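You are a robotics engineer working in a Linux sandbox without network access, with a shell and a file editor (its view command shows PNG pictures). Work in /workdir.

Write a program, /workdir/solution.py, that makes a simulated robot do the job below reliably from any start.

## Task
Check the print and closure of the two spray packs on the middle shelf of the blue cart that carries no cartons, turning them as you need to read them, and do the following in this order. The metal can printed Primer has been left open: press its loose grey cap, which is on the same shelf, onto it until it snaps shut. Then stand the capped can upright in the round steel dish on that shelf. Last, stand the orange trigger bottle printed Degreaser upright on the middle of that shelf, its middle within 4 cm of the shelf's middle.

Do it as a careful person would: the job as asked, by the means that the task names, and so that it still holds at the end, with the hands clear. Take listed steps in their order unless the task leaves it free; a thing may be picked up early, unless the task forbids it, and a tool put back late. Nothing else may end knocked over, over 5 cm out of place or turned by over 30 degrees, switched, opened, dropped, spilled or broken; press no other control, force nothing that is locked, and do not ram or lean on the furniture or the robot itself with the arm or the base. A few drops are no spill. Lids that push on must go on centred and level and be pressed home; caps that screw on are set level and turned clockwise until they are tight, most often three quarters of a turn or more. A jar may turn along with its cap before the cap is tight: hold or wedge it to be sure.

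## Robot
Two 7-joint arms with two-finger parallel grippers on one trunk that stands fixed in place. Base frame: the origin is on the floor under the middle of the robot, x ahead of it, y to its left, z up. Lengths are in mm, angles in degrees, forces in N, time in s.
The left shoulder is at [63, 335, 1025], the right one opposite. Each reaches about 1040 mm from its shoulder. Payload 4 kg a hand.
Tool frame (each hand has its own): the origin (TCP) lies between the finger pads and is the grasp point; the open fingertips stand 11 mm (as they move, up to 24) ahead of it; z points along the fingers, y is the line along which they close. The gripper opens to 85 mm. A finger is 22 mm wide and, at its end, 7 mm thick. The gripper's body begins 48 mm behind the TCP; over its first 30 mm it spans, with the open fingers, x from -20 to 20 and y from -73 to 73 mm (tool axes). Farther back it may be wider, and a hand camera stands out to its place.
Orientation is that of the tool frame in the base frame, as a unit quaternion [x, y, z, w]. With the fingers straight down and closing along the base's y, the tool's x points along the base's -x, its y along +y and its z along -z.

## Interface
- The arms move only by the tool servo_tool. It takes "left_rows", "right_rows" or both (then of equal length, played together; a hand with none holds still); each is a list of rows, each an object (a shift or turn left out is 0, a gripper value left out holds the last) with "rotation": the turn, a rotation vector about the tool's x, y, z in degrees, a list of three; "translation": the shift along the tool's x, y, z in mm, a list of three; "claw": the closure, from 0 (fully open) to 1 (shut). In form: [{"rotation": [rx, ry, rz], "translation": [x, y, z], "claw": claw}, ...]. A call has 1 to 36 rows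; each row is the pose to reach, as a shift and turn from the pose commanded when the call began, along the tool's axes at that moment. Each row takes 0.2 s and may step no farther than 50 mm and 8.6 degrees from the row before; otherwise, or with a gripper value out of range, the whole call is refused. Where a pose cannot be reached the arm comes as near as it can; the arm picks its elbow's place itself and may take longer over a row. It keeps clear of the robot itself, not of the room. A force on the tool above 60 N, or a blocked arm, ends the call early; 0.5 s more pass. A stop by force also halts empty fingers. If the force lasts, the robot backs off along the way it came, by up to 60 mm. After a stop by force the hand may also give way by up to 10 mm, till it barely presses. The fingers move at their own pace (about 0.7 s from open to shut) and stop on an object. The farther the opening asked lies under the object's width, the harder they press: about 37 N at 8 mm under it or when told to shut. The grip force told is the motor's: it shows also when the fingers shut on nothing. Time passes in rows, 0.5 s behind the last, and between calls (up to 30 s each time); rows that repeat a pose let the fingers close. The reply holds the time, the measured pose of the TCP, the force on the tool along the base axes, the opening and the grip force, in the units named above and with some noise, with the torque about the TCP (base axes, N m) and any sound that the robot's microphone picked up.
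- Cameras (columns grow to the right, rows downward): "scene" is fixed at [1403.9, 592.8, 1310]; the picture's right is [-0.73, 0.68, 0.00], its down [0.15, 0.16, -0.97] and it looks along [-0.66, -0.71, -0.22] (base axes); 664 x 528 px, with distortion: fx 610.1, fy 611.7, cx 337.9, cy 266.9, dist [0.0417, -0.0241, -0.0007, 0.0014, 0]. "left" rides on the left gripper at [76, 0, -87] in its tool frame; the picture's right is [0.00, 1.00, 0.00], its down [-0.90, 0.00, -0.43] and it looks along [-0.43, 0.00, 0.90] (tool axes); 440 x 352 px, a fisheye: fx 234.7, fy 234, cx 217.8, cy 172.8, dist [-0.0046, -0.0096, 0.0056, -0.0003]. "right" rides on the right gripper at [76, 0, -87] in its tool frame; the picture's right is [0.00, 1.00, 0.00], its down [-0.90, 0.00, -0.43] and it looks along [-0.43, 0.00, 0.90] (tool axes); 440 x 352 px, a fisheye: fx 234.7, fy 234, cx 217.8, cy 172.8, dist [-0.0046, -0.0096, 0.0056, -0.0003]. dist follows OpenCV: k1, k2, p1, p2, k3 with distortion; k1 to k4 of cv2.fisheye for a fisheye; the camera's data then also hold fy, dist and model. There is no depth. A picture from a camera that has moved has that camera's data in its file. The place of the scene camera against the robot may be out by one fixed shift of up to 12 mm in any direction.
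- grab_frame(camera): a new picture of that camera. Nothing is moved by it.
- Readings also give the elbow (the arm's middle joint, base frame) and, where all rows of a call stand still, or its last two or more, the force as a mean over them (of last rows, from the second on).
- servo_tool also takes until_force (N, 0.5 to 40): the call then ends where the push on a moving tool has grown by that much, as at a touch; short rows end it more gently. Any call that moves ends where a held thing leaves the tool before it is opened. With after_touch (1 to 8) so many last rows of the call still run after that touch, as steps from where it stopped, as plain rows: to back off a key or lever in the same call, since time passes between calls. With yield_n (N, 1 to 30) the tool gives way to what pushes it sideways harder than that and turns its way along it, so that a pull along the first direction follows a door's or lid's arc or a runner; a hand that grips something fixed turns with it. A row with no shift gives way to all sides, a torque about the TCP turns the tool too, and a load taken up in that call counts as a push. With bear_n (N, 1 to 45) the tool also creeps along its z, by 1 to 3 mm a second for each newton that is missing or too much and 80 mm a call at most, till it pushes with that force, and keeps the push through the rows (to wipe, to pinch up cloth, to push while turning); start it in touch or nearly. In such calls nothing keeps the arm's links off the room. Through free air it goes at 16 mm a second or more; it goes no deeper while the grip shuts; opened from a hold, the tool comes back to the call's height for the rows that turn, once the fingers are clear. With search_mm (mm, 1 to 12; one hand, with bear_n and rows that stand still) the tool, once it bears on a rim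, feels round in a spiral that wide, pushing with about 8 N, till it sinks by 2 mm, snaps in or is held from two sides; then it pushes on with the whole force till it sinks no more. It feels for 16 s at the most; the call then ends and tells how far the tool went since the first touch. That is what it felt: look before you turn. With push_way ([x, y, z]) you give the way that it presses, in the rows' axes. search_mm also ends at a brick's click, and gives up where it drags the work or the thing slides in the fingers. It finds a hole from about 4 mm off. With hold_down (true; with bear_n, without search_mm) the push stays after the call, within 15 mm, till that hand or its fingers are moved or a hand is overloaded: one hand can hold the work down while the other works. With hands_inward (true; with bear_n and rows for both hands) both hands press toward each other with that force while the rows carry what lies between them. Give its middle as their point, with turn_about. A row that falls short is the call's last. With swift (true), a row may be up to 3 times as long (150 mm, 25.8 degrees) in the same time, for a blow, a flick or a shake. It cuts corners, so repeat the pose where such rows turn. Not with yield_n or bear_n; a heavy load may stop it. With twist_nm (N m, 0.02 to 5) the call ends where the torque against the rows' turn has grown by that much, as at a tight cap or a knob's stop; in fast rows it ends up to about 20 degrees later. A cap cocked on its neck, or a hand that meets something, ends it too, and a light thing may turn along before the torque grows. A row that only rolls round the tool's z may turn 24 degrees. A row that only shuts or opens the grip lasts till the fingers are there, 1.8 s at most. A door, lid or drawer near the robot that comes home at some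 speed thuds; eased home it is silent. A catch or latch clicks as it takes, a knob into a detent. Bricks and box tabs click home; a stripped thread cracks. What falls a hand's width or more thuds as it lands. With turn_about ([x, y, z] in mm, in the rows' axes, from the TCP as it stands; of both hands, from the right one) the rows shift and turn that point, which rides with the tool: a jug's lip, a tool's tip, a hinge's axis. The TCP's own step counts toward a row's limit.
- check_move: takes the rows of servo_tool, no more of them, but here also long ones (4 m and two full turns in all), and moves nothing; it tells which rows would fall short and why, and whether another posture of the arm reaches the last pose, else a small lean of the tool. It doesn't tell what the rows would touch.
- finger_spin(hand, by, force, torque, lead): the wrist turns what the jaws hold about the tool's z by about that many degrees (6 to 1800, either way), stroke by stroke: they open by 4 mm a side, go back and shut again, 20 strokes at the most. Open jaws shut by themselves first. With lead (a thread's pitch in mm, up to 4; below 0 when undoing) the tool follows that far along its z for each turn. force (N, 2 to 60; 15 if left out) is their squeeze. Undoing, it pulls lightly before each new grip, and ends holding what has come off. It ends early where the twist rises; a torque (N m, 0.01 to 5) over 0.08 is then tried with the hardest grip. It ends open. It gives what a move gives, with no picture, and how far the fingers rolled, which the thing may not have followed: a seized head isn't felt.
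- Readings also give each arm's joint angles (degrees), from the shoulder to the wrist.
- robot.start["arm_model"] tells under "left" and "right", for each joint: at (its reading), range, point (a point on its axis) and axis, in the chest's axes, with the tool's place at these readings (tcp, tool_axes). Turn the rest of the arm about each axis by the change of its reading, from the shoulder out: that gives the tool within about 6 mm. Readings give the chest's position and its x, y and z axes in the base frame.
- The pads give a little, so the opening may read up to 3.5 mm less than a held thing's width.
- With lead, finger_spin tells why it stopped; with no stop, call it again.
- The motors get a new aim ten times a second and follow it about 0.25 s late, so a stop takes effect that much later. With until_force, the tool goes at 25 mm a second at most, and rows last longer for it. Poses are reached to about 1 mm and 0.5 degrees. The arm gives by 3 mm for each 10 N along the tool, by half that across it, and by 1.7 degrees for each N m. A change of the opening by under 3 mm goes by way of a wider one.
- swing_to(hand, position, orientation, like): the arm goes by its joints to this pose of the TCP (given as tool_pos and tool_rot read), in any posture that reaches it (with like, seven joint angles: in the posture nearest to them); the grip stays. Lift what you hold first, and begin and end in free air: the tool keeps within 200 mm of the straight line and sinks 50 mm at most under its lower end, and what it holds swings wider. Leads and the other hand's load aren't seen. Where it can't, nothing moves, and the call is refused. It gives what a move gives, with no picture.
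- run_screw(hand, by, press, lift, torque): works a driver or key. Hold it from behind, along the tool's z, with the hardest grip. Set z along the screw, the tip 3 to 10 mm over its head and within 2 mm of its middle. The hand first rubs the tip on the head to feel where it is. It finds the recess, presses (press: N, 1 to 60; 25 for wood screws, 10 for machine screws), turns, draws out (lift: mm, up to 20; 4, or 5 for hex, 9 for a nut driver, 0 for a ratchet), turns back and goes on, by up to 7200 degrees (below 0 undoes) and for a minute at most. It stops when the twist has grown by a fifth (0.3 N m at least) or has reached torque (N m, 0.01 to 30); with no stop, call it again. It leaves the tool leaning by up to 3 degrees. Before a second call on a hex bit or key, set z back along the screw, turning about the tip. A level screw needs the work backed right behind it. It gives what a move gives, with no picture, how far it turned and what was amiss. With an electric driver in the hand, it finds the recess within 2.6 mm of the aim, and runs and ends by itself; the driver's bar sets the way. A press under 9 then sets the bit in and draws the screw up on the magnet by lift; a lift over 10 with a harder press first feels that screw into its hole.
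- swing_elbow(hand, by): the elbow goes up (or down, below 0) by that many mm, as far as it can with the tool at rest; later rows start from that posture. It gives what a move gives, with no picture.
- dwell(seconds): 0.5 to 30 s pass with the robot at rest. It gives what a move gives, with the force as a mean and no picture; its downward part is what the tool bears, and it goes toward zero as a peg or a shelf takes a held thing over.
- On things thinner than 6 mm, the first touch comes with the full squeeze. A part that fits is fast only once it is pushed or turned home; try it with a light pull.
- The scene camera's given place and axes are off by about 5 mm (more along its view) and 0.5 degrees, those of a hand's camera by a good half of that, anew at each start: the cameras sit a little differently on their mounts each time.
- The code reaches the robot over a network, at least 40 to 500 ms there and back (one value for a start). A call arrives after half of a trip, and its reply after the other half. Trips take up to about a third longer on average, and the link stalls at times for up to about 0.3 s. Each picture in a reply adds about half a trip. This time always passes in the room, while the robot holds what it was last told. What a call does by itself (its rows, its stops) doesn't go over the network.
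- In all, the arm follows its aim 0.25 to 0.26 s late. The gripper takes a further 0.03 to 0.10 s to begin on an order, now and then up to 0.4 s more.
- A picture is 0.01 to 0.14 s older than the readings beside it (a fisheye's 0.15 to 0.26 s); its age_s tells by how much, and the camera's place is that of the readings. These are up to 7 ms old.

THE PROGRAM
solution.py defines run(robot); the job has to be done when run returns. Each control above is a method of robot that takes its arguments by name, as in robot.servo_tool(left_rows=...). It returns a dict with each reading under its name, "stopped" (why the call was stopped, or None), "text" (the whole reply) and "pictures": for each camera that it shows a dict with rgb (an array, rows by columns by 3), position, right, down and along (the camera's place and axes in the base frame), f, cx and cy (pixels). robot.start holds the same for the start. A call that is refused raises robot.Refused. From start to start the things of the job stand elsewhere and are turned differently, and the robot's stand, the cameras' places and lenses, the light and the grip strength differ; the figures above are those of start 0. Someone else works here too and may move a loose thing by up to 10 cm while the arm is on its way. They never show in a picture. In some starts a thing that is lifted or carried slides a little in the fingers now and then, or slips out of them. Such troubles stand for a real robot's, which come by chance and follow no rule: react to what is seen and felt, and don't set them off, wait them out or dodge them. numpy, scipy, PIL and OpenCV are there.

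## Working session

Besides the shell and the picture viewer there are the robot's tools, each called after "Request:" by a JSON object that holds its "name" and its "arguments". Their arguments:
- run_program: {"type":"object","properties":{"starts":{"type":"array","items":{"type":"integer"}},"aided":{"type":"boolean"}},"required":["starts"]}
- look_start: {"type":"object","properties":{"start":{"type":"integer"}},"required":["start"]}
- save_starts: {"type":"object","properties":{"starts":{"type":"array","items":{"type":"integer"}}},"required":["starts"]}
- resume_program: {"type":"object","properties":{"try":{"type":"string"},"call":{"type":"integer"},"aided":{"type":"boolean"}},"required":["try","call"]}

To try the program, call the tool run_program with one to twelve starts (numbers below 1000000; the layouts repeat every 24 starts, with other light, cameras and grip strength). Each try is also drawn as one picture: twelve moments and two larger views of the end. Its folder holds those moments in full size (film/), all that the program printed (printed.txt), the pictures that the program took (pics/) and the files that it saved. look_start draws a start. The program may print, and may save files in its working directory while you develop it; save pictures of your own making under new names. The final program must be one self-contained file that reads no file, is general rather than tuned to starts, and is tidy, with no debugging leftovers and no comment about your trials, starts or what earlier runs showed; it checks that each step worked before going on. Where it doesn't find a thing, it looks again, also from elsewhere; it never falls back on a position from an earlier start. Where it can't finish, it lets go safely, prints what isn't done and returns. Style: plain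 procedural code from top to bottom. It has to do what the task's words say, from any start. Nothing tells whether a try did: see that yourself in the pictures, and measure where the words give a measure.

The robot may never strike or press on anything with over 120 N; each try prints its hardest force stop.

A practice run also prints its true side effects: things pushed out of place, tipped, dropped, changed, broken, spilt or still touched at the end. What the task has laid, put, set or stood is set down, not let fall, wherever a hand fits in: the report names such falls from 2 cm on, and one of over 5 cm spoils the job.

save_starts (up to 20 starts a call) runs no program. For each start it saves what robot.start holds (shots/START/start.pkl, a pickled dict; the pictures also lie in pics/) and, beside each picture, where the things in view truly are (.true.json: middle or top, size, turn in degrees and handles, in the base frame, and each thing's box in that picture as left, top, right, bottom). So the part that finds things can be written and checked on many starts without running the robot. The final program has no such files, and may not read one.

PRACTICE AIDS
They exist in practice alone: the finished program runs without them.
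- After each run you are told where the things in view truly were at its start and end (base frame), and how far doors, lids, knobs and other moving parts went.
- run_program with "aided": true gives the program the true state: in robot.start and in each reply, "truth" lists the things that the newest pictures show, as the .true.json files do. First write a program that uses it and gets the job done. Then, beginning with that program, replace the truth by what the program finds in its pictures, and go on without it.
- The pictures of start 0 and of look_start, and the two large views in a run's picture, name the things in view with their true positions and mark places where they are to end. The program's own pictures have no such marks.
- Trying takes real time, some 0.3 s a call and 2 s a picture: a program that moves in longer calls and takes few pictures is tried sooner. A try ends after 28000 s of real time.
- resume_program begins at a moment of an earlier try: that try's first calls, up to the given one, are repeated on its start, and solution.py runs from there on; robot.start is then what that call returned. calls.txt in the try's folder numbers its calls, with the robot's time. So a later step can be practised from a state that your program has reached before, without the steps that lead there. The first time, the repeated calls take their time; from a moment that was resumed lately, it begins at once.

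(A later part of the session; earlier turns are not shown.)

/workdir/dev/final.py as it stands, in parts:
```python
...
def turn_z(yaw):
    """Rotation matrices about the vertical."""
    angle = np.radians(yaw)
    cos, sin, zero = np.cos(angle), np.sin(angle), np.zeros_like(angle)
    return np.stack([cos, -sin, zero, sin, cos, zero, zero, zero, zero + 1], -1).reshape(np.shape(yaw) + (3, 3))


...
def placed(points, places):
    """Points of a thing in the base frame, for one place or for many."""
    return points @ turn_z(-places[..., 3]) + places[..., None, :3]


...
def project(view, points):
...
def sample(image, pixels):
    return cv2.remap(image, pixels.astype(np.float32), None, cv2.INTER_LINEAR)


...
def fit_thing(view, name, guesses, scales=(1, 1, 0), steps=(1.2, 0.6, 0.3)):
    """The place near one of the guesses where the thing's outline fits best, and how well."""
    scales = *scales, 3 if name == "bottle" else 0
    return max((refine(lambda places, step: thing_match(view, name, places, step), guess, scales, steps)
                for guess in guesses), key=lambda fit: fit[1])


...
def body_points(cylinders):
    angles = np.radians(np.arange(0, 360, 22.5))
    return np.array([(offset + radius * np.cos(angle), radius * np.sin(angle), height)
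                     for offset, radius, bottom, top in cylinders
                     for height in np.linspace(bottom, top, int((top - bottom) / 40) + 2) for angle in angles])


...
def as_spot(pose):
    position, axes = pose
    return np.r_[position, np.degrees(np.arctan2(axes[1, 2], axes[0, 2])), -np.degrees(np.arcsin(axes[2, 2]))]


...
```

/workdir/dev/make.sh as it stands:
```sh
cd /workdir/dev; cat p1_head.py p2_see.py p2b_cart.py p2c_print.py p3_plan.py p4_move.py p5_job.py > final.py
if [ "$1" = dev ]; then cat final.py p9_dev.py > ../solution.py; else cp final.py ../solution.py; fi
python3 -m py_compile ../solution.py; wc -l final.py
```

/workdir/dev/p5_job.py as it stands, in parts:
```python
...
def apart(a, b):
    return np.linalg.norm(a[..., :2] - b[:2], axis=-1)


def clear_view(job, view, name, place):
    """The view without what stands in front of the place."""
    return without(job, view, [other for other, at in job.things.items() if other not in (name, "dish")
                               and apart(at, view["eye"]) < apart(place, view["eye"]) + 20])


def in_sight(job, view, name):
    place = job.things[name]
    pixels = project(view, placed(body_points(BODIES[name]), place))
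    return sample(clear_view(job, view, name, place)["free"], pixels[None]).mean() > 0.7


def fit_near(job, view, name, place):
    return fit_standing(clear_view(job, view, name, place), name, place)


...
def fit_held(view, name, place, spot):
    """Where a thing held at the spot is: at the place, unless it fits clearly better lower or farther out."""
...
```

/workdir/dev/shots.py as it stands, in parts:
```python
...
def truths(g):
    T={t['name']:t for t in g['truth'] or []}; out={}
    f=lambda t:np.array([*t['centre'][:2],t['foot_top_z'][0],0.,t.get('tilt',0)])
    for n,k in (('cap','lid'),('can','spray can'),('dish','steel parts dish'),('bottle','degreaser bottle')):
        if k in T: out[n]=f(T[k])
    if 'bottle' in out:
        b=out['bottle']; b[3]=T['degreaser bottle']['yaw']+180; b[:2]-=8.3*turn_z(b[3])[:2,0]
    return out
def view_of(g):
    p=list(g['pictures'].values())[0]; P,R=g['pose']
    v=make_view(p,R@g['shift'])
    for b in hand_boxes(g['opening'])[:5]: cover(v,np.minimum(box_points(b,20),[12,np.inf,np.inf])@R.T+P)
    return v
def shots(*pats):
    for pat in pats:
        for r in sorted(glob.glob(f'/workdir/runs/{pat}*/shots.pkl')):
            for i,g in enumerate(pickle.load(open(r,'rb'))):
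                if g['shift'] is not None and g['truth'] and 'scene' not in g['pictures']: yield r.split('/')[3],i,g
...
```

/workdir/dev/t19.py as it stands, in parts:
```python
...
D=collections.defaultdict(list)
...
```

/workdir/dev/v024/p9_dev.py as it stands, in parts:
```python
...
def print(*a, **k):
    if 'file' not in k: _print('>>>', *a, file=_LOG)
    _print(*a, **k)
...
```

```bash
cd /workdir/dev; cat p5_job.py
```

```text
# ---------------------------------------------------------------- looking

def hand_view(job, picture):
    """A hand camera's picture, with the camera's place corrected and the gripper left out."""
    position, axes = tool_pose(job)
    if job.hand not in job.shifts:
        job.shifts[job.hand] = camera_shift(make_view(picture), position, axes)[0]
    view = make_view(picture, axes @ job.shifts[job.hand])
    for box in hand_boxes(reading(job, "opening"))[:5]:
        cover(view, np.minimum(box_points(box, 20), [12, np.inf, np.inf]) @ axes.T + position)
    return view


def take_view(job):
    if job.held:
        job.things[job.held] = held_place(job)
    return hand_view(job, note(job, job.robot.grab_frame(camera=job.hand))["pictures"][job.hand])


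def without(job, view, names):
    """The view with these things left out."""
    view = dict(view, free=view["free"].copy())
    for name in names:
        for cylinder in BODIES[name]:
            cover(view, placed(body_points([cylinder]), job.things[name]))
    return view


def apart(a, b):
    return np.linalg.norm(a[..., :2] - b[:2], axis=-1)


def clear_view(job, view, name, place):
    """The view without what stands in front of the place."""
    return without(job, view, [other for other, at in job.things.items() if other not in (name, "dish")
                               and apart(at, view["eye"]) < apart(place, view["eye"]) + 20])


def in_sight(job, view, name):
    place = job.things[name]
    pixels = project(view, placed(body_points(BODIES[name]), place))
    return sample(clear_view(job, view, name, place)["free"], pixels[None]).mean() > 0.7


def fit_near(job, view, name, place):
    return fit_standing(clear_view(job, view, name, place), name, place)


def search(job, view, name):
    """The best fit of a standing thing anywhere on the shelf where the other things leave room for it."""
    others = [other for other in job.things if other != name]
    feet = placed(grid(np.arange(-190, 195, 10), np.arange(-205, 210, 10), [SHELF_Z]), job.carts[0])
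    for other in others:
        distance = apart(feet, job.things[other])
        in_dish = (distance < 20) & ("dish" in (name, other))
        feet[in_dish & (other == "dish"), 2] += DISH_FLOOR
        feet = feet[in_dish | (distance > BODIES[name][0][1] + BODIES[other][0][1] - 10)]
    rest = without(job, view, others)
    places = [np.c_[feet, np.full(len(feet), yaw)] for yaw in (range(0, 360, 60) if name == "bottle" else [0])]
    scores = np.concatenate([thing_match(rest, name, part, 5) for part in places])
    places = np.concatenate(places)
    guesses = []
    for _ in range(4):
        guesses.append(places[scores.argmax()])
        scores[np.linalg.norm((places - guesses[-1]) * [1, 1, 0, 0.2], axis=1) < 25] = 0
    place, score = fit_near(job, view, name, fit_thing(rest, name, guesses, steps=(5, 2.5, 1.2))[0])
    return place, score * (np.abs((place[:3] - job.carts[0][:3]) @ turn_z(job.carts[0][3]))[:2].max() < 215)


def find(job, view, name):
    """Note where the thing stands, where it was or else anywhere on the shelf; tells whether it was seen."""
    place, score = fit_near(job, view, name, job.things[name]) if name in job.things else (None, 0)
    if score < SEEN[name] or apart(place, job.things[name]) > 14:
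        place, score = search(job, view, name)
    if score >= SEEN[name]:
        job.things[name] = place
    return score >= SEEN[name]


def look(job, wanted=None):
    """Bring the places of the standing things up to date, and read the print on the wanted one."""
    view = take_view(job)
    names = [name for name in job.things if name == wanted or name != job.held and in_sight(job, view, name)]
    seen = [name for name in names if find(job, view, name)]
    if wanted and wanted not in seen:
        raise Trouble(f"the {wanted} is not where it was")
    if wanted in job.unread and print_reads(view, wanted, job.things[wanted]):
        job.unread.remove(wanted)
        print(f"The {wanted} is printed {PRINTS[wanted][0]}.")


def survey(job):
    """Find the cart and everything on its shelf, from more than one side if need be."""
    missing = ["can", "bottle", "dish", "cap"]
    for index, spot in enumerate(look_spots(job)):
        if index and crowding(job, job.hand, spot[None], hand_points(85)) == np.inf:
            continue
        travel(job, spot)
        set_opening(job, 85)
        view = take_view(job)
        cart, score = fit_cart(view, job.carts[0])
        if index == 0 and score >= SEEN["cart"]:
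            job.carts[0] = cart
        for name in list(missing):
            if name in missing and find(job, view, name):
                missing.remove(name)
                if name == "can":
                    opened, capped = (outline_match(view, shape, job.things["can"][None], 0.5)[0]
                                      for shape in ("open can", "capped can"))
                    job.capped = job.snapped or capped > opened - 0.07
                    if job.capped and "cap" in missing:
                        missing.remove("cap")
                        job.things.pop("cap", None)
        if not missing:
            return
    raise Trouble("not found standing on the shelf: " + ", ".join(missing))


# ---------------------------------------------------------------- picking up and putting down

def is_holding(job):
    return reading(job, "opening") > job.grip.width - 8 and reading(job, "grip_force") > 4


def levelled(job, view):
    """The view as it would be with the hand at the pitch that has the held thing upright."""
    position, axes = tool_pose(job)
    turn = spot_axes(np.r_[as_spot((position, axes))[:4], job.grip.pitch]) @ axes.T
    return dict(view, eye=position + turn @ (view["eye"] - position), axes=view["axes"] @ turn.T)


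def fit_held(view, name, place, spot):
    """Where a thing held at the spot is: at the place, unless it fits clearly better lower or farther out."""
    depth = 0 if name == "cap" else 1
    lowest = max(SHELF_Z - 8, spot[2] - 14 - max(top for *_, top in BODIES[name]))
    slides = grid(np.unique(depth * np.arange(-15, 28, 3)), [0], np.arange(6, min(lowest - place[2], 0), -2))
    places = place + np.c_[slides @ turn_z(-spot[3]), np.zeros(len(slides))]
    guesses = place, places[thing_match(view, name, places, 1.8).argmax()]
    same, slid = (fit_thing(view, name, [guess], (depth, depth, 1)) for guess in guesses)
    return slid if slid[1] > same[1] + 0.08 else same


def check_hold(job):
    """Measure how the thing sits in the fingers, after shutting them again if they have gone slack."""
    if not is_holding(job):
        set_opening(job, job.grip.width - 11)
    if not is_holding(job):
        raise Trouble(f"the {job.held} has slipped out")
    place, score = fit_held(levelled(job, take_view(job)), job.held, held_place(job), as_spot(job.aim))
    if score < SEEN_CLOSE:
        raise Trouble(f"the {job.held} does not sit right in the fingers")
    take_hold(job, place)


def take_hold(job, place):
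    spot = as_spot(tool_pose(job))
    job.hold = np.r_[(place[:3] - spot[:3]) @ turn_z(spot[3]) * [1, 0, 1], place[3] - spot[3]]


def line_up(job, name, grip, place_of, onward=None):
    """Bring the hand that also suits what comes after in front of the thing and look at it; tells the yaw."""
    for _ in range(4):
        ways = {hand: stance(job, hand, name, [place_of(job)], [grip]) for hand in SIDE}
        costs = {hand: ways[hand][0] + 200 * (hand != job.hand) + (stance(job, hand, name, *onward)[0] if onward else 0)
                 for hand in SIDE}
        hand = min(costs, key=costs.get)
        if costs[hand] == np.inf:
            raise Trouble(f"there is no room to handle the {name}")
        _, place, yaw = ways[hand]
        job.attempt = name, hand, round(yaw - job.carts[0][3])
        use_hand(job, hand)
        travel(job, backed(grip_spot(place, yaw, grip), STAND_OFF))
        look(job, name)
        spot = grip_spot(place_of(job), yaw, grip)
        if apart(place_of(job), place) < 12 and approach_cost(job, hand, spot, grip) < np.inf:
            return yaw
    raise Trouble(f"the {name} does not stay in place")


def take(job, name, grip, place_of, onward=None):
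    """Bring the fingers around the thing, looking again on the way, and shut them."""
    yaw = line_up(job, name, grip, place_of, onward)
    job.grip = grip
    for distance in (42, 0):
        spot = backed(grip_spot(place_of(job), yaw, grip), distance)
        move(job, [spot], 5, until_force=4)
        settle(job, spot)
        place, score = fit_near(job, take_view(job), name, job.things[name])
        if score < SEEN_CLOSE or apart(place, job.things[name]) > 10:
            raise Trouble(f"the {name} is not where it was")
        job.things[name] = place
    set_opening(job, grip.width - 11)
    if not is_holding(job):
        raise Trouble(f"the fingers missed the {name}")
    job.origin = place_of(job)
    take_hold(job, job.origin)


def place_below(job):
    place = held_place(job)
    place[2] = SHELF_Z + DISH_FLOOR * (apart(place, job.things["dish"]) < 25)
    return place


def is_over_mat(job):
    """Whether the held thing could be set down right where it is."""
    points = placed(body_points(BODIES[job.held]), place_below(job) + [0, 0, 4, 0])
    return room_gaps(points, job.carts, obstacles(job, [job.held])).min() > 3


def lift(job):
    """Raise the held thing to its carrying height, making up for any slide.

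    At full stretch the shoulder may only take the weight; the bottle then skims the mat.
    """
    for _ in range(4):
        if -job.hold[2] > job.grip.top and is_over_mat(job):
            raise Trouble(f"the {job.held} has slid too far through the fingers")
        short = SHELF_Z + job.grip.lift - job.aim[0][2] - job.hold[2]
        if short < 5:
            return
        spot = raised(as_spot(job.aim), short)
        if crowding(job, job.hand, spot[None], hand_points(85), [job.held]) == np.inf:
            break
        stalled = glide(job, [spot], 7)
        check_hold(job)
        if stalled:
            return
    raise Trouble(f"the {job.held} does not come up")


def carry(job, goal):
    """Take the held thing to over the goal in short stages, checking the hold after each."""
    way = free_way(job, at_height(job, goal))
    for stage in between([as_spot(job.aim), *way], 40, 12):
        for _ in range(5):
            stopped = glide(job, [at_height(job, stage)], 8, until_force=3.5)
            check_hold(job)
            lift(job)
            if not stopped:
                break
        else:
            raise Trouble(f"the {job.held} meets something on its way")


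def pick_up(job, name, grip, *onward):
    take(job, name, grip, lambda job: job.things[name], onward)
    job.held = name
    lift(job)


def let_go(job):
    """Open the fingers and draw them straight back."""
    if job.held:
        job.things[job.held] = place_below(job)
    set_opening(job, 85)
    job.aim = tool_pose(job)
    job.held = job.grip = None
    glide(job, [backed(as_spot(job.aim), STAND_OFF)], 7)


def put_down(job, places, grips):
    """Carry the held thing to one of the places, lower it until it stands and let go."""
    cost, place, yaw = stance(job, job.hand, job.held, places, grips, [job.held])
    if cost == np.inf:
        raise Trouble(f"there is no room to put the {job.held} down")
    job.attempt = job.held, job.hand, round(yaw - job.carts[0][3])
    carry(job, grip_spot(place, yaw, job.grip, job.hold))
    for _ in range(3):
        spot = grip_spot(place, yaw, job.grip, job.hold)
        touched = glide(job, [at_height(job, spot), raised(spot, -12)], 2.5, until_force=2.5)
        check_hold(job)
        if touched and abs(held_place(job)[2] - place[2]) < 6:
            let_go(job)
            return
    raise Trouble(f"the {job.held} did not come to stand where it should")


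def recover(job):
    """After trouble: set down what is held, right below or else where it came from, and free the hand."""
    if job.held and is_holding(job) and not is_over_mat(job):
        try:
            lift(job)
            carry(job, grip_spot(job.origin, as_spot(job.aim)[3], job.grip, job.hold))
        except Trouble as trouble:
            print("Trouble:", trouble)
    if job.held and is_holding(job):
        spot = grip_spot(place_below(job), as_spot(job.aim)[3], job.grip, job.hold)
        glide(job, [raised(spot, -12)], 3, until_force=2.5)
    if job.grip:
        let_go(job)


# ---------------------------------------------------------------- the job

def front_places(job):
    """Places along the shelf's front rail, where a level hand can get down to the cap; the nearest first."""
    feet = placed(grid([-184], np.arange(-160, 161, 20), [SHELF_Z]), job.carts[0])
    return [np.r_[foot, 0] for foot in feet[np.argsort(apart(feet, job.things["cap"]))]]


def cap_seat(job):
    return job.things["can"] + [0, 0, CAP_SEAT, 0]


def dish_floor(job):
    return job.things["dish"] + [0, 0, DISH_FLOOR, 0]


def shelf_middle(job):
    """The shelf's middle, and places close around it in case something stands in the way."""
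    feet = [(0, 0, SHELF_Z)] + [turn_z(angle) @ [14, 0, SHELF_Z] for angle in range(0, 360, 45)]
    return [np.r_[foot, job.things["bottle"][3]] for foot in placed(np.array(feet), job.carts[0])]


def press_home(job, over):
    """Lower the gripped cap onto the can and press until it snaps; if it sits off centre, shift it and try again."""
    down = (spot_axes(over).T @ [0, 0, -1]).tolist()
    for shift in (0, 4, -4, 8):
        spot = backed(over, -shift)
        glide(job, [np.r_[job.aim[0][:2], spot[2:]], spot], 4, until_force=4)
        settle(job, spot)
        if not glide(job, [raised(spot, -24)], 2, until_force=3) or not is_holding(job):
            break
        servo(job, [{}] * 10, bear_n=float(np.clip(reading(job, "grip_force"), 18, 26)), push_way=down)
        servo(job, [{}] * 10, bear_n=1, push_way=down)
        job.aim = tool_pose(job)
        if job.snapped:
            break
        over = raised(at_height(job, over), 9)
    let_go(job)
    job.things.pop("cap", None)
    if not job.snapped:
        raise Trouble("the cap did not snap")


def cap_the_can(job):
    """There is no headroom to press the cap on with a tilted hand, so it is first brought to the front."""
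    if min(stance(job, hand, "cap", [job.things["cap"]], [CAP_LEVEL])[0] for hand in SIDE) > 2500:
        pick_up(job, "cap", CAP_FROM_ABOVE, front_places(job), [CAP_LEVEL, CAP_FROM_ABOVE], ["cap"])
        put_down(job, front_places(job), [CAP_LEVEL, CAP_FROM_ABOVE])
    line_up(job, "can", CAN_GRIP, lambda job: job.things["can"])
    seat = cap_seat(job)
    pick_up(job, "cap", CAP_LEVEL, [seat], [CAP_LEVEL], ["cap", "can"])
    if apart(cap_seat(job), seat) > 16:
        raise Trouble("the can is not where it was")
    cost, _, yaw = stance(job, job.hand, "cap", [seat], [CAP_LEVEL], ["cap", "can"])
    start, seated = as_spot(job.aim), grip_spot(seat, yaw, CAP_LEVEL, job.hold)
    # The hand tilts back to keep its camera under the top shelf while the cap clears the nozzle.
    across = np.r_[raised(seated, 42)[:4], -10]
    way = [np.r_[start[:2], across[2], start[3], across[4]], across, raised(seated, 12)]
    if cost + crowding(job, job.hand, between([start, *way], 18, 5), hand_points(85), ["cap", "can"]) == np.inf:
        raise Trouble("there is no room to bring the cap over the can")
    move(job, way[:1], 16)
    check_hold(job)
    lift(job)
    for index in (1, 2):
        if glide(job, [way[index]], 5, until_force=3):
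            move(job, way[index - 1::-1], 10)
            raise Trouble("the cap met something on its way onto the can")
    press_home(job, way[2])


def press_loose_cap(job):
    take(job, "can", CAP_LEVEL, cap_seat)
    press_home(job, raised(as_spot(job.aim), 2))


def stand_can_in_dish(job):
    pick_up(job, "can", CAN_GRIP, [dish_floor(job)], [CAN_GRIP], ["can"])
    look(job)
    put_down(job, [dish_floor(job)], [CAN_GRIP])


def centre_bottle(job):
    pick_up(job, "bottle", BOTTLE_GRIP, shelf_middle(job), [BOTTLE_GRIP], ["bottle"])
    look(job)
    put_down(job, shelf_middle(job), [BOTTLE_GRIP])


def steps_left(job):
    """What the last survey shows is still to be done, in order."""
    things = job.things
    steps = []
    if not (job.capped and job.snapped):
        steps.append(("press the cap onto the can", press_loose_cap if job.capped else cap_the_can))
    if "can" not in things or "dish" not in things or apart(things["can"], things["dish"]) > 20:
        steps.append(("stand the can in the dish", stand_can_in_dish))
    if "bottle" not in things or apart(placed(BOTTLE_MIDDLE, things["bottle"])[0], job.carts[0]) > 31:
        steps.append(("stand the bottle on the middle of the shelf", centre_bottle))
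    return steps


def face_the_cart(job):
    """Find the cart that carries no cartons and bring the better placed hand in front of it."""
    views = [make_view(job.robot.grab_frame(camera="scene")["pictures"]["scene"])]
    for bearing in (None, 0, 30):
        for job.hand in SIDE:
            if bearing is not None:
                swing(job, np.r_[rest_spot(job.hand, bearing * SIDE[job.hand])[:4], 35])
            views.append(take_view(job))
        job.carts = sorted(find_carts(views), key=lambda cart: has_cartons(views, cart))
        if job.carts and not has_cartons(views, job.carts[0]):
            break
    else:
        raise Trouble("there is no blue cart without cartons in view")
    middle = cart_spot(job, 0, 50, 1036, 0, 4)[None]
    job.hand, worker = sorted(SIDE, key=lambda hand: reach_gaps(hand, middle)[0])
    use_hand(job, worker)


def run(robot):
    job = SimpleNamespace(robot=robot, readings=dict(robot.start), shifts={}, carts=[], things={}, hand=None, aim=None,
                          at_cart=False, grip=None, held=None, hold=None, origin=None, capped=False, snapped=False,
                          attempt=None, failed=[], unread=list(PRINTS))
    for _ in range(20):
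        try:
            if not job.at_cart:
                face_the_cart(job)
            survey(job)
            steps = steps_left(job)
            if not steps:
                for name in job.unread:
                    print(f"The print on the {name} could not be read; it was told by its shape and colour.")
                print("Done: the can is capped and stands in the dish, the bottle stands on the middle of the shelf.")
                return
            words, step = steps[0]
            print("Next:", words)
            step(job)
        except (Trouble, robot.Refused) as trouble:
            print("Trouble:", trouble)
            job.failed.append(job.attempt)
            recover(job)
    print("Not done:", "; ".join(words for words, _ in steps_left(job)))
```

```bash
cd /workdir/dev; cat p9_dev.py shots.py sv.py st.py lg.sh; ls ../runs | tail -40
```

```text
# ================= DEV HARNESS
import pickle, time, traceback, sys
np.set_printoptions(suppress=True, linewidth=250, precision=1)
_LOG = open('log.txt', 'w'); _SHOTS = []; _J = []; _T = {}
def _log(*a): print(*a, file=_LOG, flush=True)
def _cf(p):
    j = _J[0]
    if not j.carts: return np.array(p)
    c = _T.get('cart', j.carts[0]); q = np.array(p, float); q[:3] = (q[:3] - c[:3]) @ turn_z(c[3])
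    if len(q) == 5: q[3] -= c[3]
    return q
def _truth(r):
    T = {t['name']: t for t in r.get('truth', [])}; out = {}
    f = lambda t: np.array([*t['centre'][:2], t['foot_top_z'][0], 0., t.get('tilt', 0)])
    if 'left blue cart middle shelf' in T: _T['cart'] = np.array([*T['left blue cart middle shelf']['top'][:2], 0, -10.])
    for n, k in (('cap', 'lid'), ('can', 'spray can'), ('dish', 'steel parts dish'), ('bottle', 'degreaser bottle')):
        if k in T: out[n] = f(T[k])
    if 'bottle' in out:
        b = out['bottle']; b[3] = T['degreaser bottle']['yaw'] + 180; b[:2] -= 8.3 * turn_z(b[3])[:2, 0]
    for n, p in out.items():
        if n not in _T or np.abs(p - _T[n])[[0, 1, 2, 4]].max() > 2.5 and (n != (_J and _J[0].held) or p[4] > 2.5):
            _log('      TRUE', n, _cf(p[:3]) if _J else p[:3], 'yaw', p[3], 'tilt', p[4])
        _T[n] = p
    _T['now'] = out
class _Robot:
    def __init__(s, r): s.r = r; s.start = r.start; s.Refused = r.Refused; _truth(r.start); s.n = 0
    def __getattr__(s, name):
        def call(**kw):
            r = getattr(s.r, name)(**kw); s.n += 1; j = _J[0]
            if name == 'grab_frame':
                _truth(r); _SHOTS.append(dict(pictures=r['pictures'], truth=r.get('truth'), pose=tool_pose(j), opening=reading(j, 'opening'), shift=j.shifts.get(j.hand), held=j.held, things=dict(j.things), carts=list(j.carts), by=sys._getframe(2).f_code.co_name, call=s.n))
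                _log('   pic', len(_SHOTS) - 1, 'call', s.n)
            else:
                h = j.hand; pose = np.array(r[h + '_tool_pos']), Rotation.from_quat(r[h + '_tool_rot']).as_matrix()
                who = [f.name for f in traceback.extract_stack()[:-1] if f.name not in ('servo', 'glide', 'move', 'run', 'call', 'wrapped', '_run')][-2:]
                _log(s.n, 't%.0f' % r['clock'], h[0], '/'.join(who), _cf(as_spot(pose)), 'F', np.array(r[h + '_force']), 'o', r[h + '_opening'], r[h + '_grip_force'], 'q', np.round(r[h + '_joint angles']).astype(int), (r['stopped'] or '')[:150],
                     {k: v for k, v in r.items() if not k.startswith(('left_', 'right_', 'chest', 'clock', 'text', 'stopped', 'truth', 'pictures')) and 'joints allow' not in k} or '')
                _truth(r)
            return r
        return call
def _wrap(name, after):
    fn = globals()[name]
    def wrapped(*a, **k):
        t = time.process_time(); out = fn(*a, **k); after(out, time.process_time() - t, *a, **k); return out
    globals()[name] = wrapped
def _err(name, place):
    t = _T.get('now', {}).get(name)
    return '' if t is None else 'err %s' % np.r_[(place[:3] - t[:3]) @ turn_z(-10.), (place[3] - t[3] + 180) % 360 - 180 if name == 'bottle' else 0]
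_wrap('fit_near', lambda o, t, job, view, name, place: _log('      fit', name, _cf(o[0]), '%.2f' % o[1], _err(name, o[0])))
_wrap('search', lambda o, t, job, view, name: _log('      ^search %.1fs' % t))
_wrap('stance', lambda o, t, job, hand, name, *a: _log('      stance', hand, name, '%.0f' % o[0], _cf(o[1]), 'yaw %.0f' % (o[2] - job.carts[0][3]), '%.1fs' % t))
_wrap('fit_cart', lambda o, t, *a: _log('      cart', o[0], '%.2f' % o[1]))
_wrap('take_hold', lambda o, t, job, place: _log('      hold', job.hold, _err(job.held, held_place(job))))
_wrap('fit_held', lambda o, t, *a: _log('      inhand %.2f' % o[1]))
_wrap('face_the_cart', lambda *a: None)
_ftc = face_the_cart
def face_the_cart(job): _J.append(job); job.hand = job.hand or 'left'; _ftc(job)
_print = print
def print(*a, **k):
    if 'file' not in k: _print('>>>', *a, file=_LOG)
    _print(*a, **k)
_run = run
def run(robot):
    try: _run(_Robot(robot))
    except Exception: _log(traceback.format_exc()); _print(traceback.format_exc()[-600:])
    finally: pickle.dump(_SHOTS, open('shots.pkl', 'wb'))
# offline access to the shots of aided dev runs
import pickle,glob,sys,numpy as np,cv2
import final as F
from final import *
np.set_printoptions(suppress=True,linewidth=220,precision=1)
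def truths(g):
    T={t['name']:t for t in g['truth'] or []}; out={}
    f=lambda t:np.array([*t['centre'][:2],t['foot_top_z'][0],0.,t.get('tilt',0)])
    for n,k in (('cap','lid'),('can','spray can'),('dish','steel parts dish'),('bottle','degreaser bottle')):
        if k in T: out[n]=f(T[k])
    if 'bottle' in out:
        b=out['bottle']; b[3]=T['degreaser bottle']['yaw']+180; b[:2]-=8.3*turn_z(b[3])[:2,0]
    return out
def view_of(g):
    p=list(g['pictures'].values())[0]; P,R=g['pose']
    v=make_view(p,R@g['shift'])
    for b in hand_boxes(g['opening'])[:5]: cover(v,np.minimum(box_points(b,20),[12,np.inf,np.inf])@R.T+P)
    return v
def shots(*pats):
    for pat in pats:
        for r in sorted(glob.glob(f'/workdir/runs/{pat}*/shots.pkl')):
            for i,g in enumerate(pickle.load(open(r,'rb'))):
                if g['shift'] is not None and g['truth'] and 'scene' not in g['pictures']: yield r.split('/')[3],i,g
def draw(view,name,place,S=2,col=(0,255,0),im=None):
    if im is None: im=cv2.resize(view['rgb'][...,::-1].copy(),None,fx=S,fy=S,interpolation=cv2.INTER_CUBIC)
    keep=F.edge_match
    def spy(view,ends,tone,reach):
        for a,b in project(view,ends)[0]: cv2.line(im,tuple(((a+.5)*S*8-4).astype(int)),tuple(((b+.5)*S*8-4).astype(int)),col,1,cv2.LINE_AA,3)
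    F.edge_match=spy; outline_match(view,name,place[None],0); F.edge_match=keep
    return im
def sheet(ims,cols,out='/workdir/pics/v.png'):
    ims=ims+[np.zeros_like(ims[0])]*(-len(ims)%cols)
    cv2.imwrite(out,np.vstack([np.hstack(ims[i:i+cols]) for i in range(0,len(ims),cols)]))
# python3 sv.py RUN COLS SCALE idx... (or RUN:idx) -> pics/v.png
import pickle,sys,cv2,numpy as np
from v1 import sheet
run,cols,S=sys.argv[1],int(sys.argv[2]),float(sys.argv[3]); ims=[]; C={}
for a in sys.argv[4:]:
    r,k=(a.split(':') if ':' in a else (run,a))
    if r not in C: C[r]=pickle.load(open(f'/workdir/runs/{r}/shots.pkl','rb'))
    g=C[r][int(k)]; p=list(g['pictures'].values())[0]
    im=cv2.resize(p['rgb'][...,::-1].copy(),None,fx=S,fy=S,interpolation=cv2.INTER_CUBIC); cv2.putText(im,r[-7:]+' '+k,(3,15),0,.5,(0,255,255)); ims.append(im)
    if g['truth']: print(a,[(t['name'][:9],t['centre'],t.get('tilt'),t.get('yaw'),t.get('foot_top_z')) for t in g['truth'] if t['name'] in ('degreaser bottle',)])
sheet(ims,cols)
import re,glob,sys,numpy as np,collections
np.set_printoptions(suppress=True,linewidth=200,precision=1)
D=collections.defaultdict(list)
for pat in sys.argv[1:]:
  for f in sorted(glob.glob(f'../runs/{pat}*/log.txt')):
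    last='';step='';sc=None;o=85;prevhold=None
    for l in open(f):
        if l.startswith('>>> Next'): step=l.split()[2]+l.split()[4]
        m=re.match(r'\d+ t\d+ (\w) (\S+) .* o (\S+) ',l)
        if m: last=m[2]; o=float(m[3])
        m=re.match(r'\s+inhand (\S+)',l)
        if m: sc=float(m[1])
        m=re.match(r'\s+hold \[([^\]]*)\] err \[([^\]]*)\]',l)
        if m:
            h=np.array(m[1].split(),float)
            if sc is not None and prevhold is not None:
                D[('hold',step,last)].append(np.r_[sc*100,np.array(m[2].split(),float)])
                if np.abs(h-prevhold)[:3].max()>5: print('slide',f[8:20],step,last,(h-prevhold))
            prevhold=h; sc=None
        m=re.match(r'\s+fit (\w+) \[[^\]]*\] (\S+) err \[([^\]]*)\]',l)
        if m and (last.startswith('survey') or (m[1] in step and 'take' in last) or m[1]=='can' and last=='cap_the_can/travel' or m[1]=='dish' and step=='standcan'):
            D[('fit '+m[1],step if not last.startswith('survey') else '',last)].append(np.r_[float(m[2])*100,np.array(m[3].split(),float)])
for k,v in sorted(D.items()):
    v=np.array(v); print(*k,len(v),'score',np.percentile(v[:,0],[0,10,50]),'err lo',np.percentile(v[:,1:],2,axis=0),'hi',np.percentile(v[:,1:],98,axis=0))
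# usage: lg.sh RUN PATTERN N  : N lines after the first match
f=/workdir/runs/$1/log.txt
n=$(grep -n -m1 "$2" $f | cut -d: -f1)
sed -n "${n},$((n+$3))p" $f | cut -c1-${4:-200}
022_start53
022_start55
022_start60
022_start65
023_start25
023_start42
023_start46
023_start48
023_start50
023_start53
023_start55
023_start60
023_start65
023_start71
023_start75
023_start80
024_start42
024_start53
024_start71
024_start73
024_start76
024_start78
024_start79
024_start81
024_start82
024_start83
024_start85
024_start86
025_start72
025_start74
025_start77
025_start84
025_start87
025_start88
025_start89
025_start90
025_start91
025_start92
025_start93
025_start94
```

```bash
cd /workdir/dev; python3 st.py 023 024 025 | grep -v ^slide | cut -c1-190; cat t16.py t17.py
```

```text
fit bottle  survey/travel 195 score [49. 52. 58.] err lo [-5.8 -5.5  0.  -6.9] hi [ 8.9  4.   0.  28.8]
fit bottle standbottle pick_up/take 39 score [30.  34.8 40. ] err lo [-2.5 -2.1  0.  -9.3] hi [9.3 8.7 0.  8.1]
fit bottle standbottle take/settle 32 score [34.  35.1 44. ] err lo [-1.1 -1.9  0.  -8.2] hi [2.9 2.8 0.  5.4]
fit can  survey/travel 193 score [44. 50. 55.] err lo [-5.4 -1.9  0.   0. ] hi [4.6 4.4 0.  0. ]
fit can standcan pick_up/take 48 score [43.  46.4 53. ] err lo [-5.2 -2.5  0.   0. ] hi [1.5 1.4 0.  0. ]
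fit can standcan take/settle 28 score [41.  50.1 54. ] err lo [-3.3 -2.   0.   0. ] hi [1.3 1.1 0.  0. ]
fit cap  survey/travel 82 score [35. 49. 64.] err lo [ -14.  -117.3    0.     0. ] hi [11.5 12.4 16.3  0. ]
fit cap presscap pick_up/take 123 score [37.  48.2 63. ] err lo [-3.3 -2.7  0.   0. ] hi [7.7 2.8 3.  0. ]
fit cap presscap take/settle 83 score [37.  44.2 64. ] err lo [-2.3 -6.3  0.   0. ] hi [8.  3.3 3.4 0. ]
fit dish  survey/travel 200 score [25. 41. 53.] err lo [-2.5 -2.4  0.   0. ] hi [4.5 4.4 0.  0. ]
fit dish standcan line_up/travel 37 score [48. 51. 59.] err lo [-2.9 -1.2  0.   0. ] hi [1.9 3.2 0.  0. ]
hold presscap <module>/cap_the_can 51 score [25. 27. 37.] err lo [-5.7 -1.2 -2.5  0. ] hi [ 7.8  1.2 12.2  0. ]
hold presscap cap_the_can/put_down 38 score [32.  37.4 50. ] err lo [-3.2 -0.5 -0.8  0. ] hi [1.7 0.4 1.3 0. ]
hold presscap pick_up/lift 67 score [28. 36. 43.] err lo [-3.6 -1.3 -0.6  0. ] hi [7.2 2.3 4.5 0. ]
hold presscap put_down/carry 46 score [21.  35.  49.5] err lo [-2.9 -0.6 -1.1  0. ] hi [5.6 1.  5.  0. ]
hold presscap recover/carry 28 score [21.  25.7 30. ] err lo [ 3.9 -3.1 -5.7  0. ] hi [13.1  2.9  3.8  0. ]
hold standbottle carry/lift 14 score [31.  34.3 37. ] err lo [ -3.2  -0.7  -1.3 -16.2] hi [10.9  6.   2.   9.5]
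hold standbottle centre_bottle/put_down 33 score [32. 35. 39.] err lo [ -3.4  -1.2  -1.7 -17.3] hi [6.7 1.  1.5 6.1]
hold standbottle check_hold/set_opening 3 score [35.  35.6 38. ] err lo [ 1.8  0.8 -0.1 -6.6] hi [4.7 2.5 1.3 4.9]
hold standbottle pick_up/lift 37 score [31.  32.6 36. ] err lo [ -2.3  -0.7  -1.9 -16.3] hi [9.6 6.7 1.6 8.1]
hold standbottle put_down/carry 149 score [28.  33.8 38. ] err lo [ -4.   -1.1  -1.6 -17.4] hi [9.8 4.4 2.2 8.7]
hold standcan carry/lift 11 score [28. 31. 45.] err lo [-4.2 -3.  -3.5  0. ] hi [7.3 0.  4.8 0. ]
hold standcan check_hold/set_opening 10 score [23.  23.9 40. ] err lo [-3.3 -5.4 -4.7  0. ] hi [14.3 -0.2 40.6  0. ]
hold standcan pick_up/lift 39 score [37.  49.8 52. ] err lo [-2.3 -0.5 -1.5  0. ] hi [1.7 0.5 1.2 0. ]
hold standcan put_down/carry 137 score [21.  44.2 53. ] err lo [-3.7 -3.  -2.1  0. ] hi [9.4 0.6 5.  0. ]
hold standcan stand_can_in_dish/put_down 35 score [38.  42.2 53. ] err lo [-2.7 -2.8 -1.7  0. ] hi [4.7 0.7 3.4 0. ]
from shots import *
import final_016 as O, collections
D=collections.defaultdict(list); rng=np.random.default_rng(0)
def old(M,view,name,held,yaw):
    depth = 0 if name == "cap" else 1
    slides = grid(np.unique(depth * np.arange(-15, 28, 3)), [0], np.arange(-46, 8, 2))
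    places = held + np.c_[slides @ turn_z(-yaw), np.zeros(len(slides))]
    guess = places[M.thing_match(view, name, places, 1.8).argmax()]
    return M.fit_thing(view, name, guess, (depth, depth, 1), (1.2, 0.6, 0.3))
for r,i,g in shots('016','012'):
    T=truths(g); n=g['held']
    if g['by']!='check_hold' or n not in sys.argv[1:] or n not in T or T[n][4]>4: continue
    t=T[n][:4]; s=as_spot(g['pose']); v=view_of(g); held=g['things'][n]
    for nm,fn in (('old',lambda:old(O,v,n,held,s[3])),('new',lambda:F.fit_held(v,n,held,s) if hasattr(F,'fit_held') else old(F,v,n,held,s[3]))):
        p,sc=fn(); e=p-t; row=np.r_[sc*100,(e[:3]@turn_z(s[3])),e[3]*(n=='bottle')]; D[n+' '+nm].append(row)
        if nm=='new' and (abs(row[1])>7 or abs(row[3])>4): print(r,i,n,row,'guess err',(held-t)[:3]@turn_z(s[3]))
for k,v in sorted(D.items()):
    v=np.array(v); print(k,len(v),'score',np.percentile(v[:,0],[0,10,50]),'mean',v[:,1:].mean(0),'sd',v[:,1:].std(0),'lo',v[:,1:].min(0),'hi',v[:,1:].max(0))
from shots import *
import collections
from types import SimpleNamespace as NS
D=collections.defaultdict(list); rng=np.random.default_rng(0); cnt=collections.Counter()
for r,i,g in shots('016','012'):
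    T=truths(g)
    if g['by']!='survey' or len(T)<4 or max(t[4] for t in T.values())>2 or not g['carts']: continue
    capped=T['cap'][2]>1000; indish=T['can'][2]>890
    k=(r,capped,indish); cnt[k]+=1
    if cnt[k]>2: continue
    v=view_of(g); th={n:t[:4].copy() for n,t in T.items() if n!='cap' or not capped}
    job=NS(things=th,carts=g['carts'])
    for n in th:
        p,s=fit_near(job,v,n,th[n]+np.r_[rng.normal(0,2,2),0,0]); D['true %s %s'%(n,'indish' if indish and n in('can','dish') else '')].append(s*100)
        if n=='can':
            cv=clear_view(job,v,n,p)
            o,c=(outline_match(v,sh,p[None],0.5)[0] for sh in('open can','capped can')); D['margin same place capped=%d indish=%d'%(capped,indish)].append(100*(c-o))
            o,c=(fit_thing(cv,sh,p,steps=(2.5,1.2,.6))[1] for sh in('open can','capped can')); D['margin refit capped=%d indish=%d'%(capped,indish)].append(100*(c-o))
        for _ in range(2):
            q=np.r_[placed(np.array([[rng.uniform(-180,100),rng.uniform(-180,180),885]]),g['carts'][0])[0],th[n][3]]
            if min(apart(q,t) for t in th.values())>70: D['false '+n].append(100*fit_near(job,v,n,q)[1])
        a=rng.uniform(0,6.28); q=th[n]+rng.uniform(25,70)*np.array([np.cos(a),np.sin(a),0,0]); p,s=fit_near(job,v,n,q)
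        if apart(p,q)<8: D['nearfalse '+n].append(100*s)
for k,v in sorted(D.items()): print(k,len(v),np.percentile(v,[0,5,50,95,100]))
```

```bash
cd /workdir/dev; sh make.sh dev; cat > t35.py <<'EOF'
# cap scores vs. its brightness, by context
from shots import *
import collections
from types import SimpleNamespace as NS
rows=collections.defaultdict(list)
for r,i,g in shots('023','024','025'):
    T=truths(g)
    if 'cap' not in T or T['cap'][4]>5 or g['by'] not in('survey','look','take','check_hold'): continue
    if g['by']=='check_hold' and g['held']!='cap': continue
    if g['by']!='check_hold' and (T['cap'][2]>890 or g['held']): continue
    v=view_of(g); t=T['cap'][:4]
    px=project(v,(t[:3]+[0,0,25])[None])[0]
    if not(20<px[0]<420 and 20<px[1]<340): continue
    pts=placed(body_points([(0,20,5,45)]),t); c=sample(v['image'],project(v,pts)[None])[0].max(-1)
    job=NS(things={n:x[:4] for n,x in T.items()},carts=g['carts'])
    if g['by']!='check_hold' and not in_sight(job,v,'cap') and g['by']!='take': continue
    p,s=fit_thing(clear_view(job,v,'cap',t) if g['by']!='check_hold' else v,'cap',[t])
    rows[g['by']].append((s,np.median(c),np.median(v['image'].max(-1)),r[:3]+r[9:],i))
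for k,v in rows.items():
    v.sort(); print(k,len(v),'median',np.median([x[0] for x in v]).round(2),np.median([x[1] for x in v]).round())
    print('  ',' | '.join('%.2f L%d/%d %s:%d'%x for x in v[:16]))
EOF
time python3 t35.py
```

```text
1107 final.py
survey 49 median 0.68 150.0
   0.61 L116/65 02593:24 | 0.61 L121/55 02346:3 | 0.62 L125/67 02587:3 | 0.62 L125/67 02593:8 | 0.62 L127/59 02577:3 | 0.62 L116/50 02594:3 | 0.63 L117/64 02593:20 | 0.63 L113/49 02594:8 | 0.63 L145/77 02348:3 | 0.64 L141/70 02589:3 | 0.64 L139/61 02350:3 | 0.65 L174/58 02350:10 | 0.66 L152/74 02476:3 | 0.66 L148/76 02483:3 | 0.66 L121/67 02593:3 | 0.66 L130/62 02473:3
look 86 median 0.69 144.0
   0.42 L81/46 02593:21 | 0.47 L84/47 02593:23 | 0.53 L90/38 02594:9 | 0.54 L91/47 02593:25 | 0.56 L95/53 02593:9 | 0.58 L122/67 02346:11 | 0.58 L97/48 02486:4 | 0.60 L94/41 02594:4 | 0.60 L106/52 02574:4 | 0.60 L98/50 02587:4 | 0.62 L126/68 02594:16 | 0.62 L111/43 02346:4 | 0.63 L97/54 02593:4 | 0.63 L154/84 02350:12 | 0.64 L112/56 02380:4 | 0.64 L128/78 02587:11
take 168 median 0.65 149.0
   0.37 L69/24 02593:11 | 0.37 L71/24 02486:6 | 0.37 L64/21 02594:11 | 0.42 L94/30 02593:27 | 0.44 L75/27 02593:6 | 0.44 L62/22 02594:6 | 0.47 L86/36 02593:10 | 0.47 L89/30 02594:10 | 0.50 L75/28 02587:6 | 0.52 L88/30 02594:5 | 0.54 L92/34 02593:26 | 0.54 L100/36 02486:5 | 0.55 L127/46 02486:13 | 0.55 L102/27 02346:5 | 0.55 L92/31 02590:6 | 0.56 L108/37 02574:5
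check_hold 163 median 0.52 134.0
   0.16 L47/23 02594:7 | 0.21 L56/26 02593:7 | 0.23 L55/28 02594:12 | 0.26 L64/31 02593:12 | 0.27 L67/31 02486:7 | 0.30 L74/39 02587:7 | 0.30 L79/36 02593:28 | 0.32 L74/27 02346:7 | 0.33 L76/37 02574:7 | 0.34 L80/36 02348:7 | 0.35 L76/37 02590:7 | 0.35 L71/25 02577:7 | 0.37 L87/39 02593:29 | 0.41 L76/36 02380:7 | 0.41 L84/30 02473:7 | 0.43 L135/58 02486:14
real	0m11.418s
user	0m10.399s
sys	0m0.780s
```

```bash
cd /workdir/dev; cat > t36.py <<'EOF'
# variants of exposure normalisation: true / false scores and errors by context
from shots import *
import shots as S, collections
from types import SimpleNamespace as NS
base=F.make_view
def variant(kind):
    def mv(p,shift=0.0):
        v=base(p,shift)
        if kind=='none': return v
        im=v['image']
        if kind[0]=='g': v['image']=im*np.float32(np.clip(float(kind[1:])/im.max(-1).mean(),1,2.5))
        if kind[0]=='p': v['image']=im*np.float32(np.clip(float(kind[1:])/np.percentile(im.max(-1),90),1,2.5))
        if kind[0]=='l':
            m=cv2.GaussianBlur(im.max(-1),(0,0),45); v['image']=im*np.clip(float(kind[1:])/m,1,2.5)[...,None]
        return v
    return mv
ALL=[x for x in shots('023','024','025') if x[2]['by'] in('survey','look','take','check_hold') and x[2]['carts']]
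for kind in sys.argv[1:]:
    S.make_view=variant(kind); D=collections.defaultdict(list); rng=np.random.default_rng(0); cnt=collections.Counter(); means=collections.defaultdict(list)
    for r,i,g in ALL:
        T=truths(g); by=g['by']
        if not T or max(t[4] for t in T.values())>5: continue
        if r.endswith(('start84','start87','start92')) and r[:3]=='025': continue
        cnt[r,by,g['held']]+=1
        if by in('survey',) and cnt[r,by,g['held']]>4 or by=='check_hold' and cnt[r,by,g['held']]>3: continue
        v=view_of(g); capped='cap' not in T or (T['cap'][2]>1000 and g['held']!='cap')
        means[by].append(list(g['pictures'].values())[0]['rgb'].max(-1).mean())
        th={n:t[:4].copy() for n,t in T.items() if n!='cap' or not capped}; job=NS(things=th,carts=g['carts']); s=as_spot(g['pose'])
        if by=='check_hold':
            n=g['held']
            if n not in th: continue
            p,sc=fit_held(v,n,th[n]+np.r_[rng.normal(0,1,3),0],s); D[by,n].append(np.r_[sc*100,(p-th[n])[:3]@turn_z(s[3])]); continue
        near=min((n for n in th if n!='dish'),key=lambda n:apart(th[n],s+np.r_[turn_z(s[3])[:,0]*(85 if by=='look' else 20),0,0]))
        for n in (th if by=='survey' else [near]):
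            if by!='survey' and g['held']: continue
            p,sc=fit_near(job,v,n,th[n]+np.r_[rng.normal(0,2,2),0,0]); D[by,n].append(np.r_[sc*100,(p-th[n])[:3]@turn_z(s[3])])
            if by in('survey','look'):
                q=np.r_[placed(np.array([[rng.uniform(-180,100),rng.uniform(-180,180),885]]),g['carts'][0])[0],th[n][3]]
                if min(apart(q,t) for t in th.values())>70: D['zfalse '+by,n].append([100*fit_near(job,v,n,q)[1],0,0,0])
                a=rng.uniform(0,6.28); q=th[n]+rng.uniform(25,70)*np.array([np.cos(a),np.sin(a),0,0]); p,sc=fit_near(job,v,n,q)
                if apart(p,q)<14 and apart(p,th[n])>12: D['zfalse '+by,n].append([100*sc,0,0,0])
    print('==',kind,{k:np.percentile(v,[0,50,100]).round().tolist() for k,v in means.items()} if kind=='none' else '')
    for k,v in sorted(D.items()):
        v=np.array(v)
        if k[0][0]=='z': print('%-22s'%' '.join(k),len(v),np.percentile(v[:,0],[50,95,100]))
        else: print('%-22s'%' '.join(k),len(v),np.percentile(v[:,0],[0,5,50]),'sd',v[:,1:].std(0),'lo',v[:,1:].min(0),'hi',v[:,1:].max(0))
EOF
(OMP_NUM_THREADS=1 python3 t36.py none g90 > o1.txt &  OMP_NUM_THREADS=1 python3 t36.py l90 > o2.txt; wait); cat o1.txt o2.txt
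```

```text
Still running in the background as job /tmp/bash_jobs.1000/53dd92fc75a7 (pid 9699).
```

```bash
cd /workdir/dev; sleep 120; cat o1.txt o2.txt; ps aux | grep t36 | head; free -m
```

```text
== l90 
check_hold bottle      96 [30.3 32.9 38.2] sd [2.4 0.9 0.9] lo [-2.7 -2.3 -2. ] hi [8.9 1.8 2.8]
check_hold can         99 [23.4 49.7 53. ] sd [1.2 0.9 0.8] lo [-3.6 -2.7 -2. ] hi [4.6 1.2 2.5]
check_hold cap         99 [30.4 33.8 47.4] sd [0.9 1.  1.8] lo [-1.7 -2.3 -3.9] hi [2.2 2.5 5. ]
look bottle            35 [49.8 50.6 54.1] sd [1.3 1.1 0. ] lo [-2.1 -2.2  0. ] hi [3.1 2.  0. ]
look can               78 [50.6 54.1 61.7] sd [3.6 1.1 0. ] lo [-9.  -2.4  0. ] hi [7.4 2.  0. ]
look cap               79 [59.5 64.9 75.6] sd [2.1 0.9 0. ] lo [-3.  -2.1  0. ] hi [6.5 2.5 0. ]
survey bottle          132 [49.2 52.1 59.3] sd [3.8 2.  0. ] lo [-7.9 -4.7  0. ] hi [9.9 4.5 0. ]
survey can             132 [52.1 54.7 59.6] sd [2.4 1.3 0. ] lo [-6.3 -1.9  0. ] hi [5.7 5.2 0. ]
survey cap             44 [64.7 66.7 70. ] sd [1.8 1.5 0. ] lo [-2.4 -2.   0. ] hi [3.8 4.4 0. ]
survey dish            132 [58.6 60.7 67.2] sd [1.7 1.5 0. ] lo [-3.3 -2.6  0. ] hi [3.9 4.7 0. ]
take bottle            69 [31.  35.4 43.8] sd [1.4 0.9 0. ] lo [-2.8 -2.2  0. ] hi [4.1 1.7 0. ]
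take can               78 [31.4 43.3 54.1] sd [1.9 1.1 0. ] lo [-8.6 -3.2  0. ] hi [4.  1.6 0. ]
take cap               154 [57.8 60.5 69.5] sd [1.5 0.9 0. ] lo [-4.1 -2.3  0. ] hi [3.2 2.1 0. ]
zfalse look bottle     31 [10.6 19.8 21.9]
zfalse look can        64 [25.8 33.5 38.2]
zfalse look cap        58 [ 8.7 30.6 65.7]
zfalse survey bottle   92 [13.5 26.4 53.3]
zfalse survey can      104 [21.9 31.5 35.6]
zfalse survey cap      22 [14.  29.9 71.9]
zfalse survey dish     96 [10.2 23.5 60.1]
agent     9858  0.0  0.0   4320  2612 ?        S    00:07   0:00 grep t36
               total        used        free      shared  buff/cache   available
Mem:            3984        1171        2748          13         297        2813
Swap:              0           0           0
```

```bash
cd /workdir/dev; while pgrep -f t36.py >/dev/null; do sleep 5; done; cat o1.txt
```

```text
== none {'survey': [70.0, 91.0, 117.0], 'look': [64.0, 94.0, 131.0], 'take': [53.0, 91.0, 124.0], 'check_hold': [52.0, 91.0, 122.0]}
check_hold bottle      96 [30.3 32.  37.5] sd [2.6 0.9 0.9] lo [-3.  -2.3 -1.8] hi [9.2 1.9 3.2]
check_hold can         99 [33.7 48.9 52.7] sd [1.2 1.1 0.9] lo [-3.6 -6.5 -2. ] hi [4.6 1.2 4.5]
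check_hold cap         99 [15.  26.1 39.5] sd [0.9 1.  1.9] lo [-1.7 -2.3 -4.8] hi [2.2 2.5 3.8]
look bottle            35 [45.8 47.8 51.1] sd [2.3 1.1 0. ] lo [-1.7 -2.3  0. ] hi [12.1  2.   0. ]
look can               78 [48.8 51.3 59. ] sd [3.6 1.1 0. ] lo [-9.  -2.4  0. ] hi [7.4 2.  0. ]
look cap               79 [41.8 56.  68.6] sd [2.1 0.9 0. ] lo [-3.  -1.9  0. ] hi [6.5 2.5 0. ]
survey bottle          132 [48.7 51.3 58.6] sd [3.8 2.  0. ] lo [-7.1 -4.7  0. ] hi [9.9 4.9 0. ]
survey can             132 [43.  48.  55.7] sd [2.5 1.4 0. ] lo [-6.8 -2.   0. ] hi [5.7 7.1 0. ]
survey cap             44 [61.2 61.9 67.8] sd [1.8 1.5 0. ] lo [-2.3 -1.8  0. ] hi [4.1 4.5 0. ]
survey dish            132 [26.3 41.2 53.9] sd [1.7 1.5 0. ] lo [-2.9 -2.9  0. ] hi [5.  4.8 0. ]
take bottle            69 [31.  34.  41.3] sd [2.6 0.9 0. ] lo [-3.1 -2.5  0. ] hi [13.1  1.7  0. ]
take can               78 [23.2 42.2 53.1] sd [1.9 1.1 0. ] lo [-8.6 -3.2  0. ] hi [4.1 1.6 0. ]
take cap               154 [37.  50.3 64.6] sd [1.5 0.9 0. ] lo [-4.1 -2.   0. ] hi [3.1 2.1 0. ]
zfalse look bottle     30 [ 9.8 19.4 21.4]
zfalse look can        63 [25.5 32.  34. ]
zfalse look cap        54 [ 8.  32.8 65.1]
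zfalse survey bottle   93 [12.4 25.2 51.5]
zfalse survey can      100 [20.8 30.1 34.6]
zfalse survey cap      21 [12.4 27.6 67.5]
zfalse survey dish     93 [ 7.6 20.1 52.7]
== g90 
check_hold bottle      96 [30.3 32.1 38.1] sd [2.6 0.9 0.9] lo [-3.5 -2.3 -1.8] hi [9.2 1.9 3.2]
check_hold can         99 [33.7 49.3 52.7] sd [1.2 1.1 0.9] lo [-3.6 -6.5 -2. ] hi [4.6 1.2 4.5]
check_hold cap         99 [28.4 30.9 43.4] sd [0.9 1.  1.8] lo [-1.7 -2.3 -4.2] hi [2.2 2.5 4.4]
look bottle            35 [48.8 49.3 53.6] sd [2.2 1.1 0. ] lo [-2.1 -2.3  0. ] hi [11.6  2.   0. ]
look can               78 [48.8 51.4 59.2] sd [3.6 1.1 0. ] lo [-9.  -2.4  0. ] hi [7.4 2.  0. ]
look cap               79 [59.3 62.3 70. ] sd [2.  0.9 0. ] lo [-3.  -1.9  0. ] hi [6.5 2.5 0. ]
survey bottle          132 [48.7 51.5 59.2] sd [3.8 2.  0. ] lo [-7.1 -4.7  0. ] hi [10.2  4.9  0. ]
survey can             132 [47.5 50.4 56.7] sd [2.4 1.4 0. ] lo [-6.4 -2.   0. ] hi [5.7 5.4 0. ]
survey cap             44 [61.9 64.2 68. ] sd [1.8 1.4 0. ] lo [-2.2 -1.8  0. ] hi [4.1 4.5 0. ]
survey dish            132 [37.3 46.5 55.6] sd [1.7 1.5 0. ] lo [-3.  -2.9  0. ] hi [5.  4.8 0. ]
take bottle            69 [31.  34.4 41.6] sd [2.1 0.9 0. ] lo [-3.1 -2.5  0. ] hi [12.4  1.7  0. ]
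take can               78 [25.1 42.5 53.4] sd [1.9 1.1 0. ] lo [-8.6 -3.2  0. ] hi [4.1 1.6 0. ]
take cap               154 [56.5 59.2 67.4] sd [1.4 0.9 0. ] lo [-4.1 -2.3  0. ] hi [3.1 2.1 0. ]
zfalse look bottle     30 [10.7 20.4 22. ]
zfalse look can        63 [26. 32. 34.]
zfalse look cap        54 [ 8.1 32.8 65.1]
zfalse survey bottle   93 [13.  26.1 51.5]
zfalse survey can      101 [20.9 30.4 34.6]
zfalse survey cap      22 [12.4 27.6 70.4]
zfalse survey dish     93 [ 8.  20.1 52.7]
```

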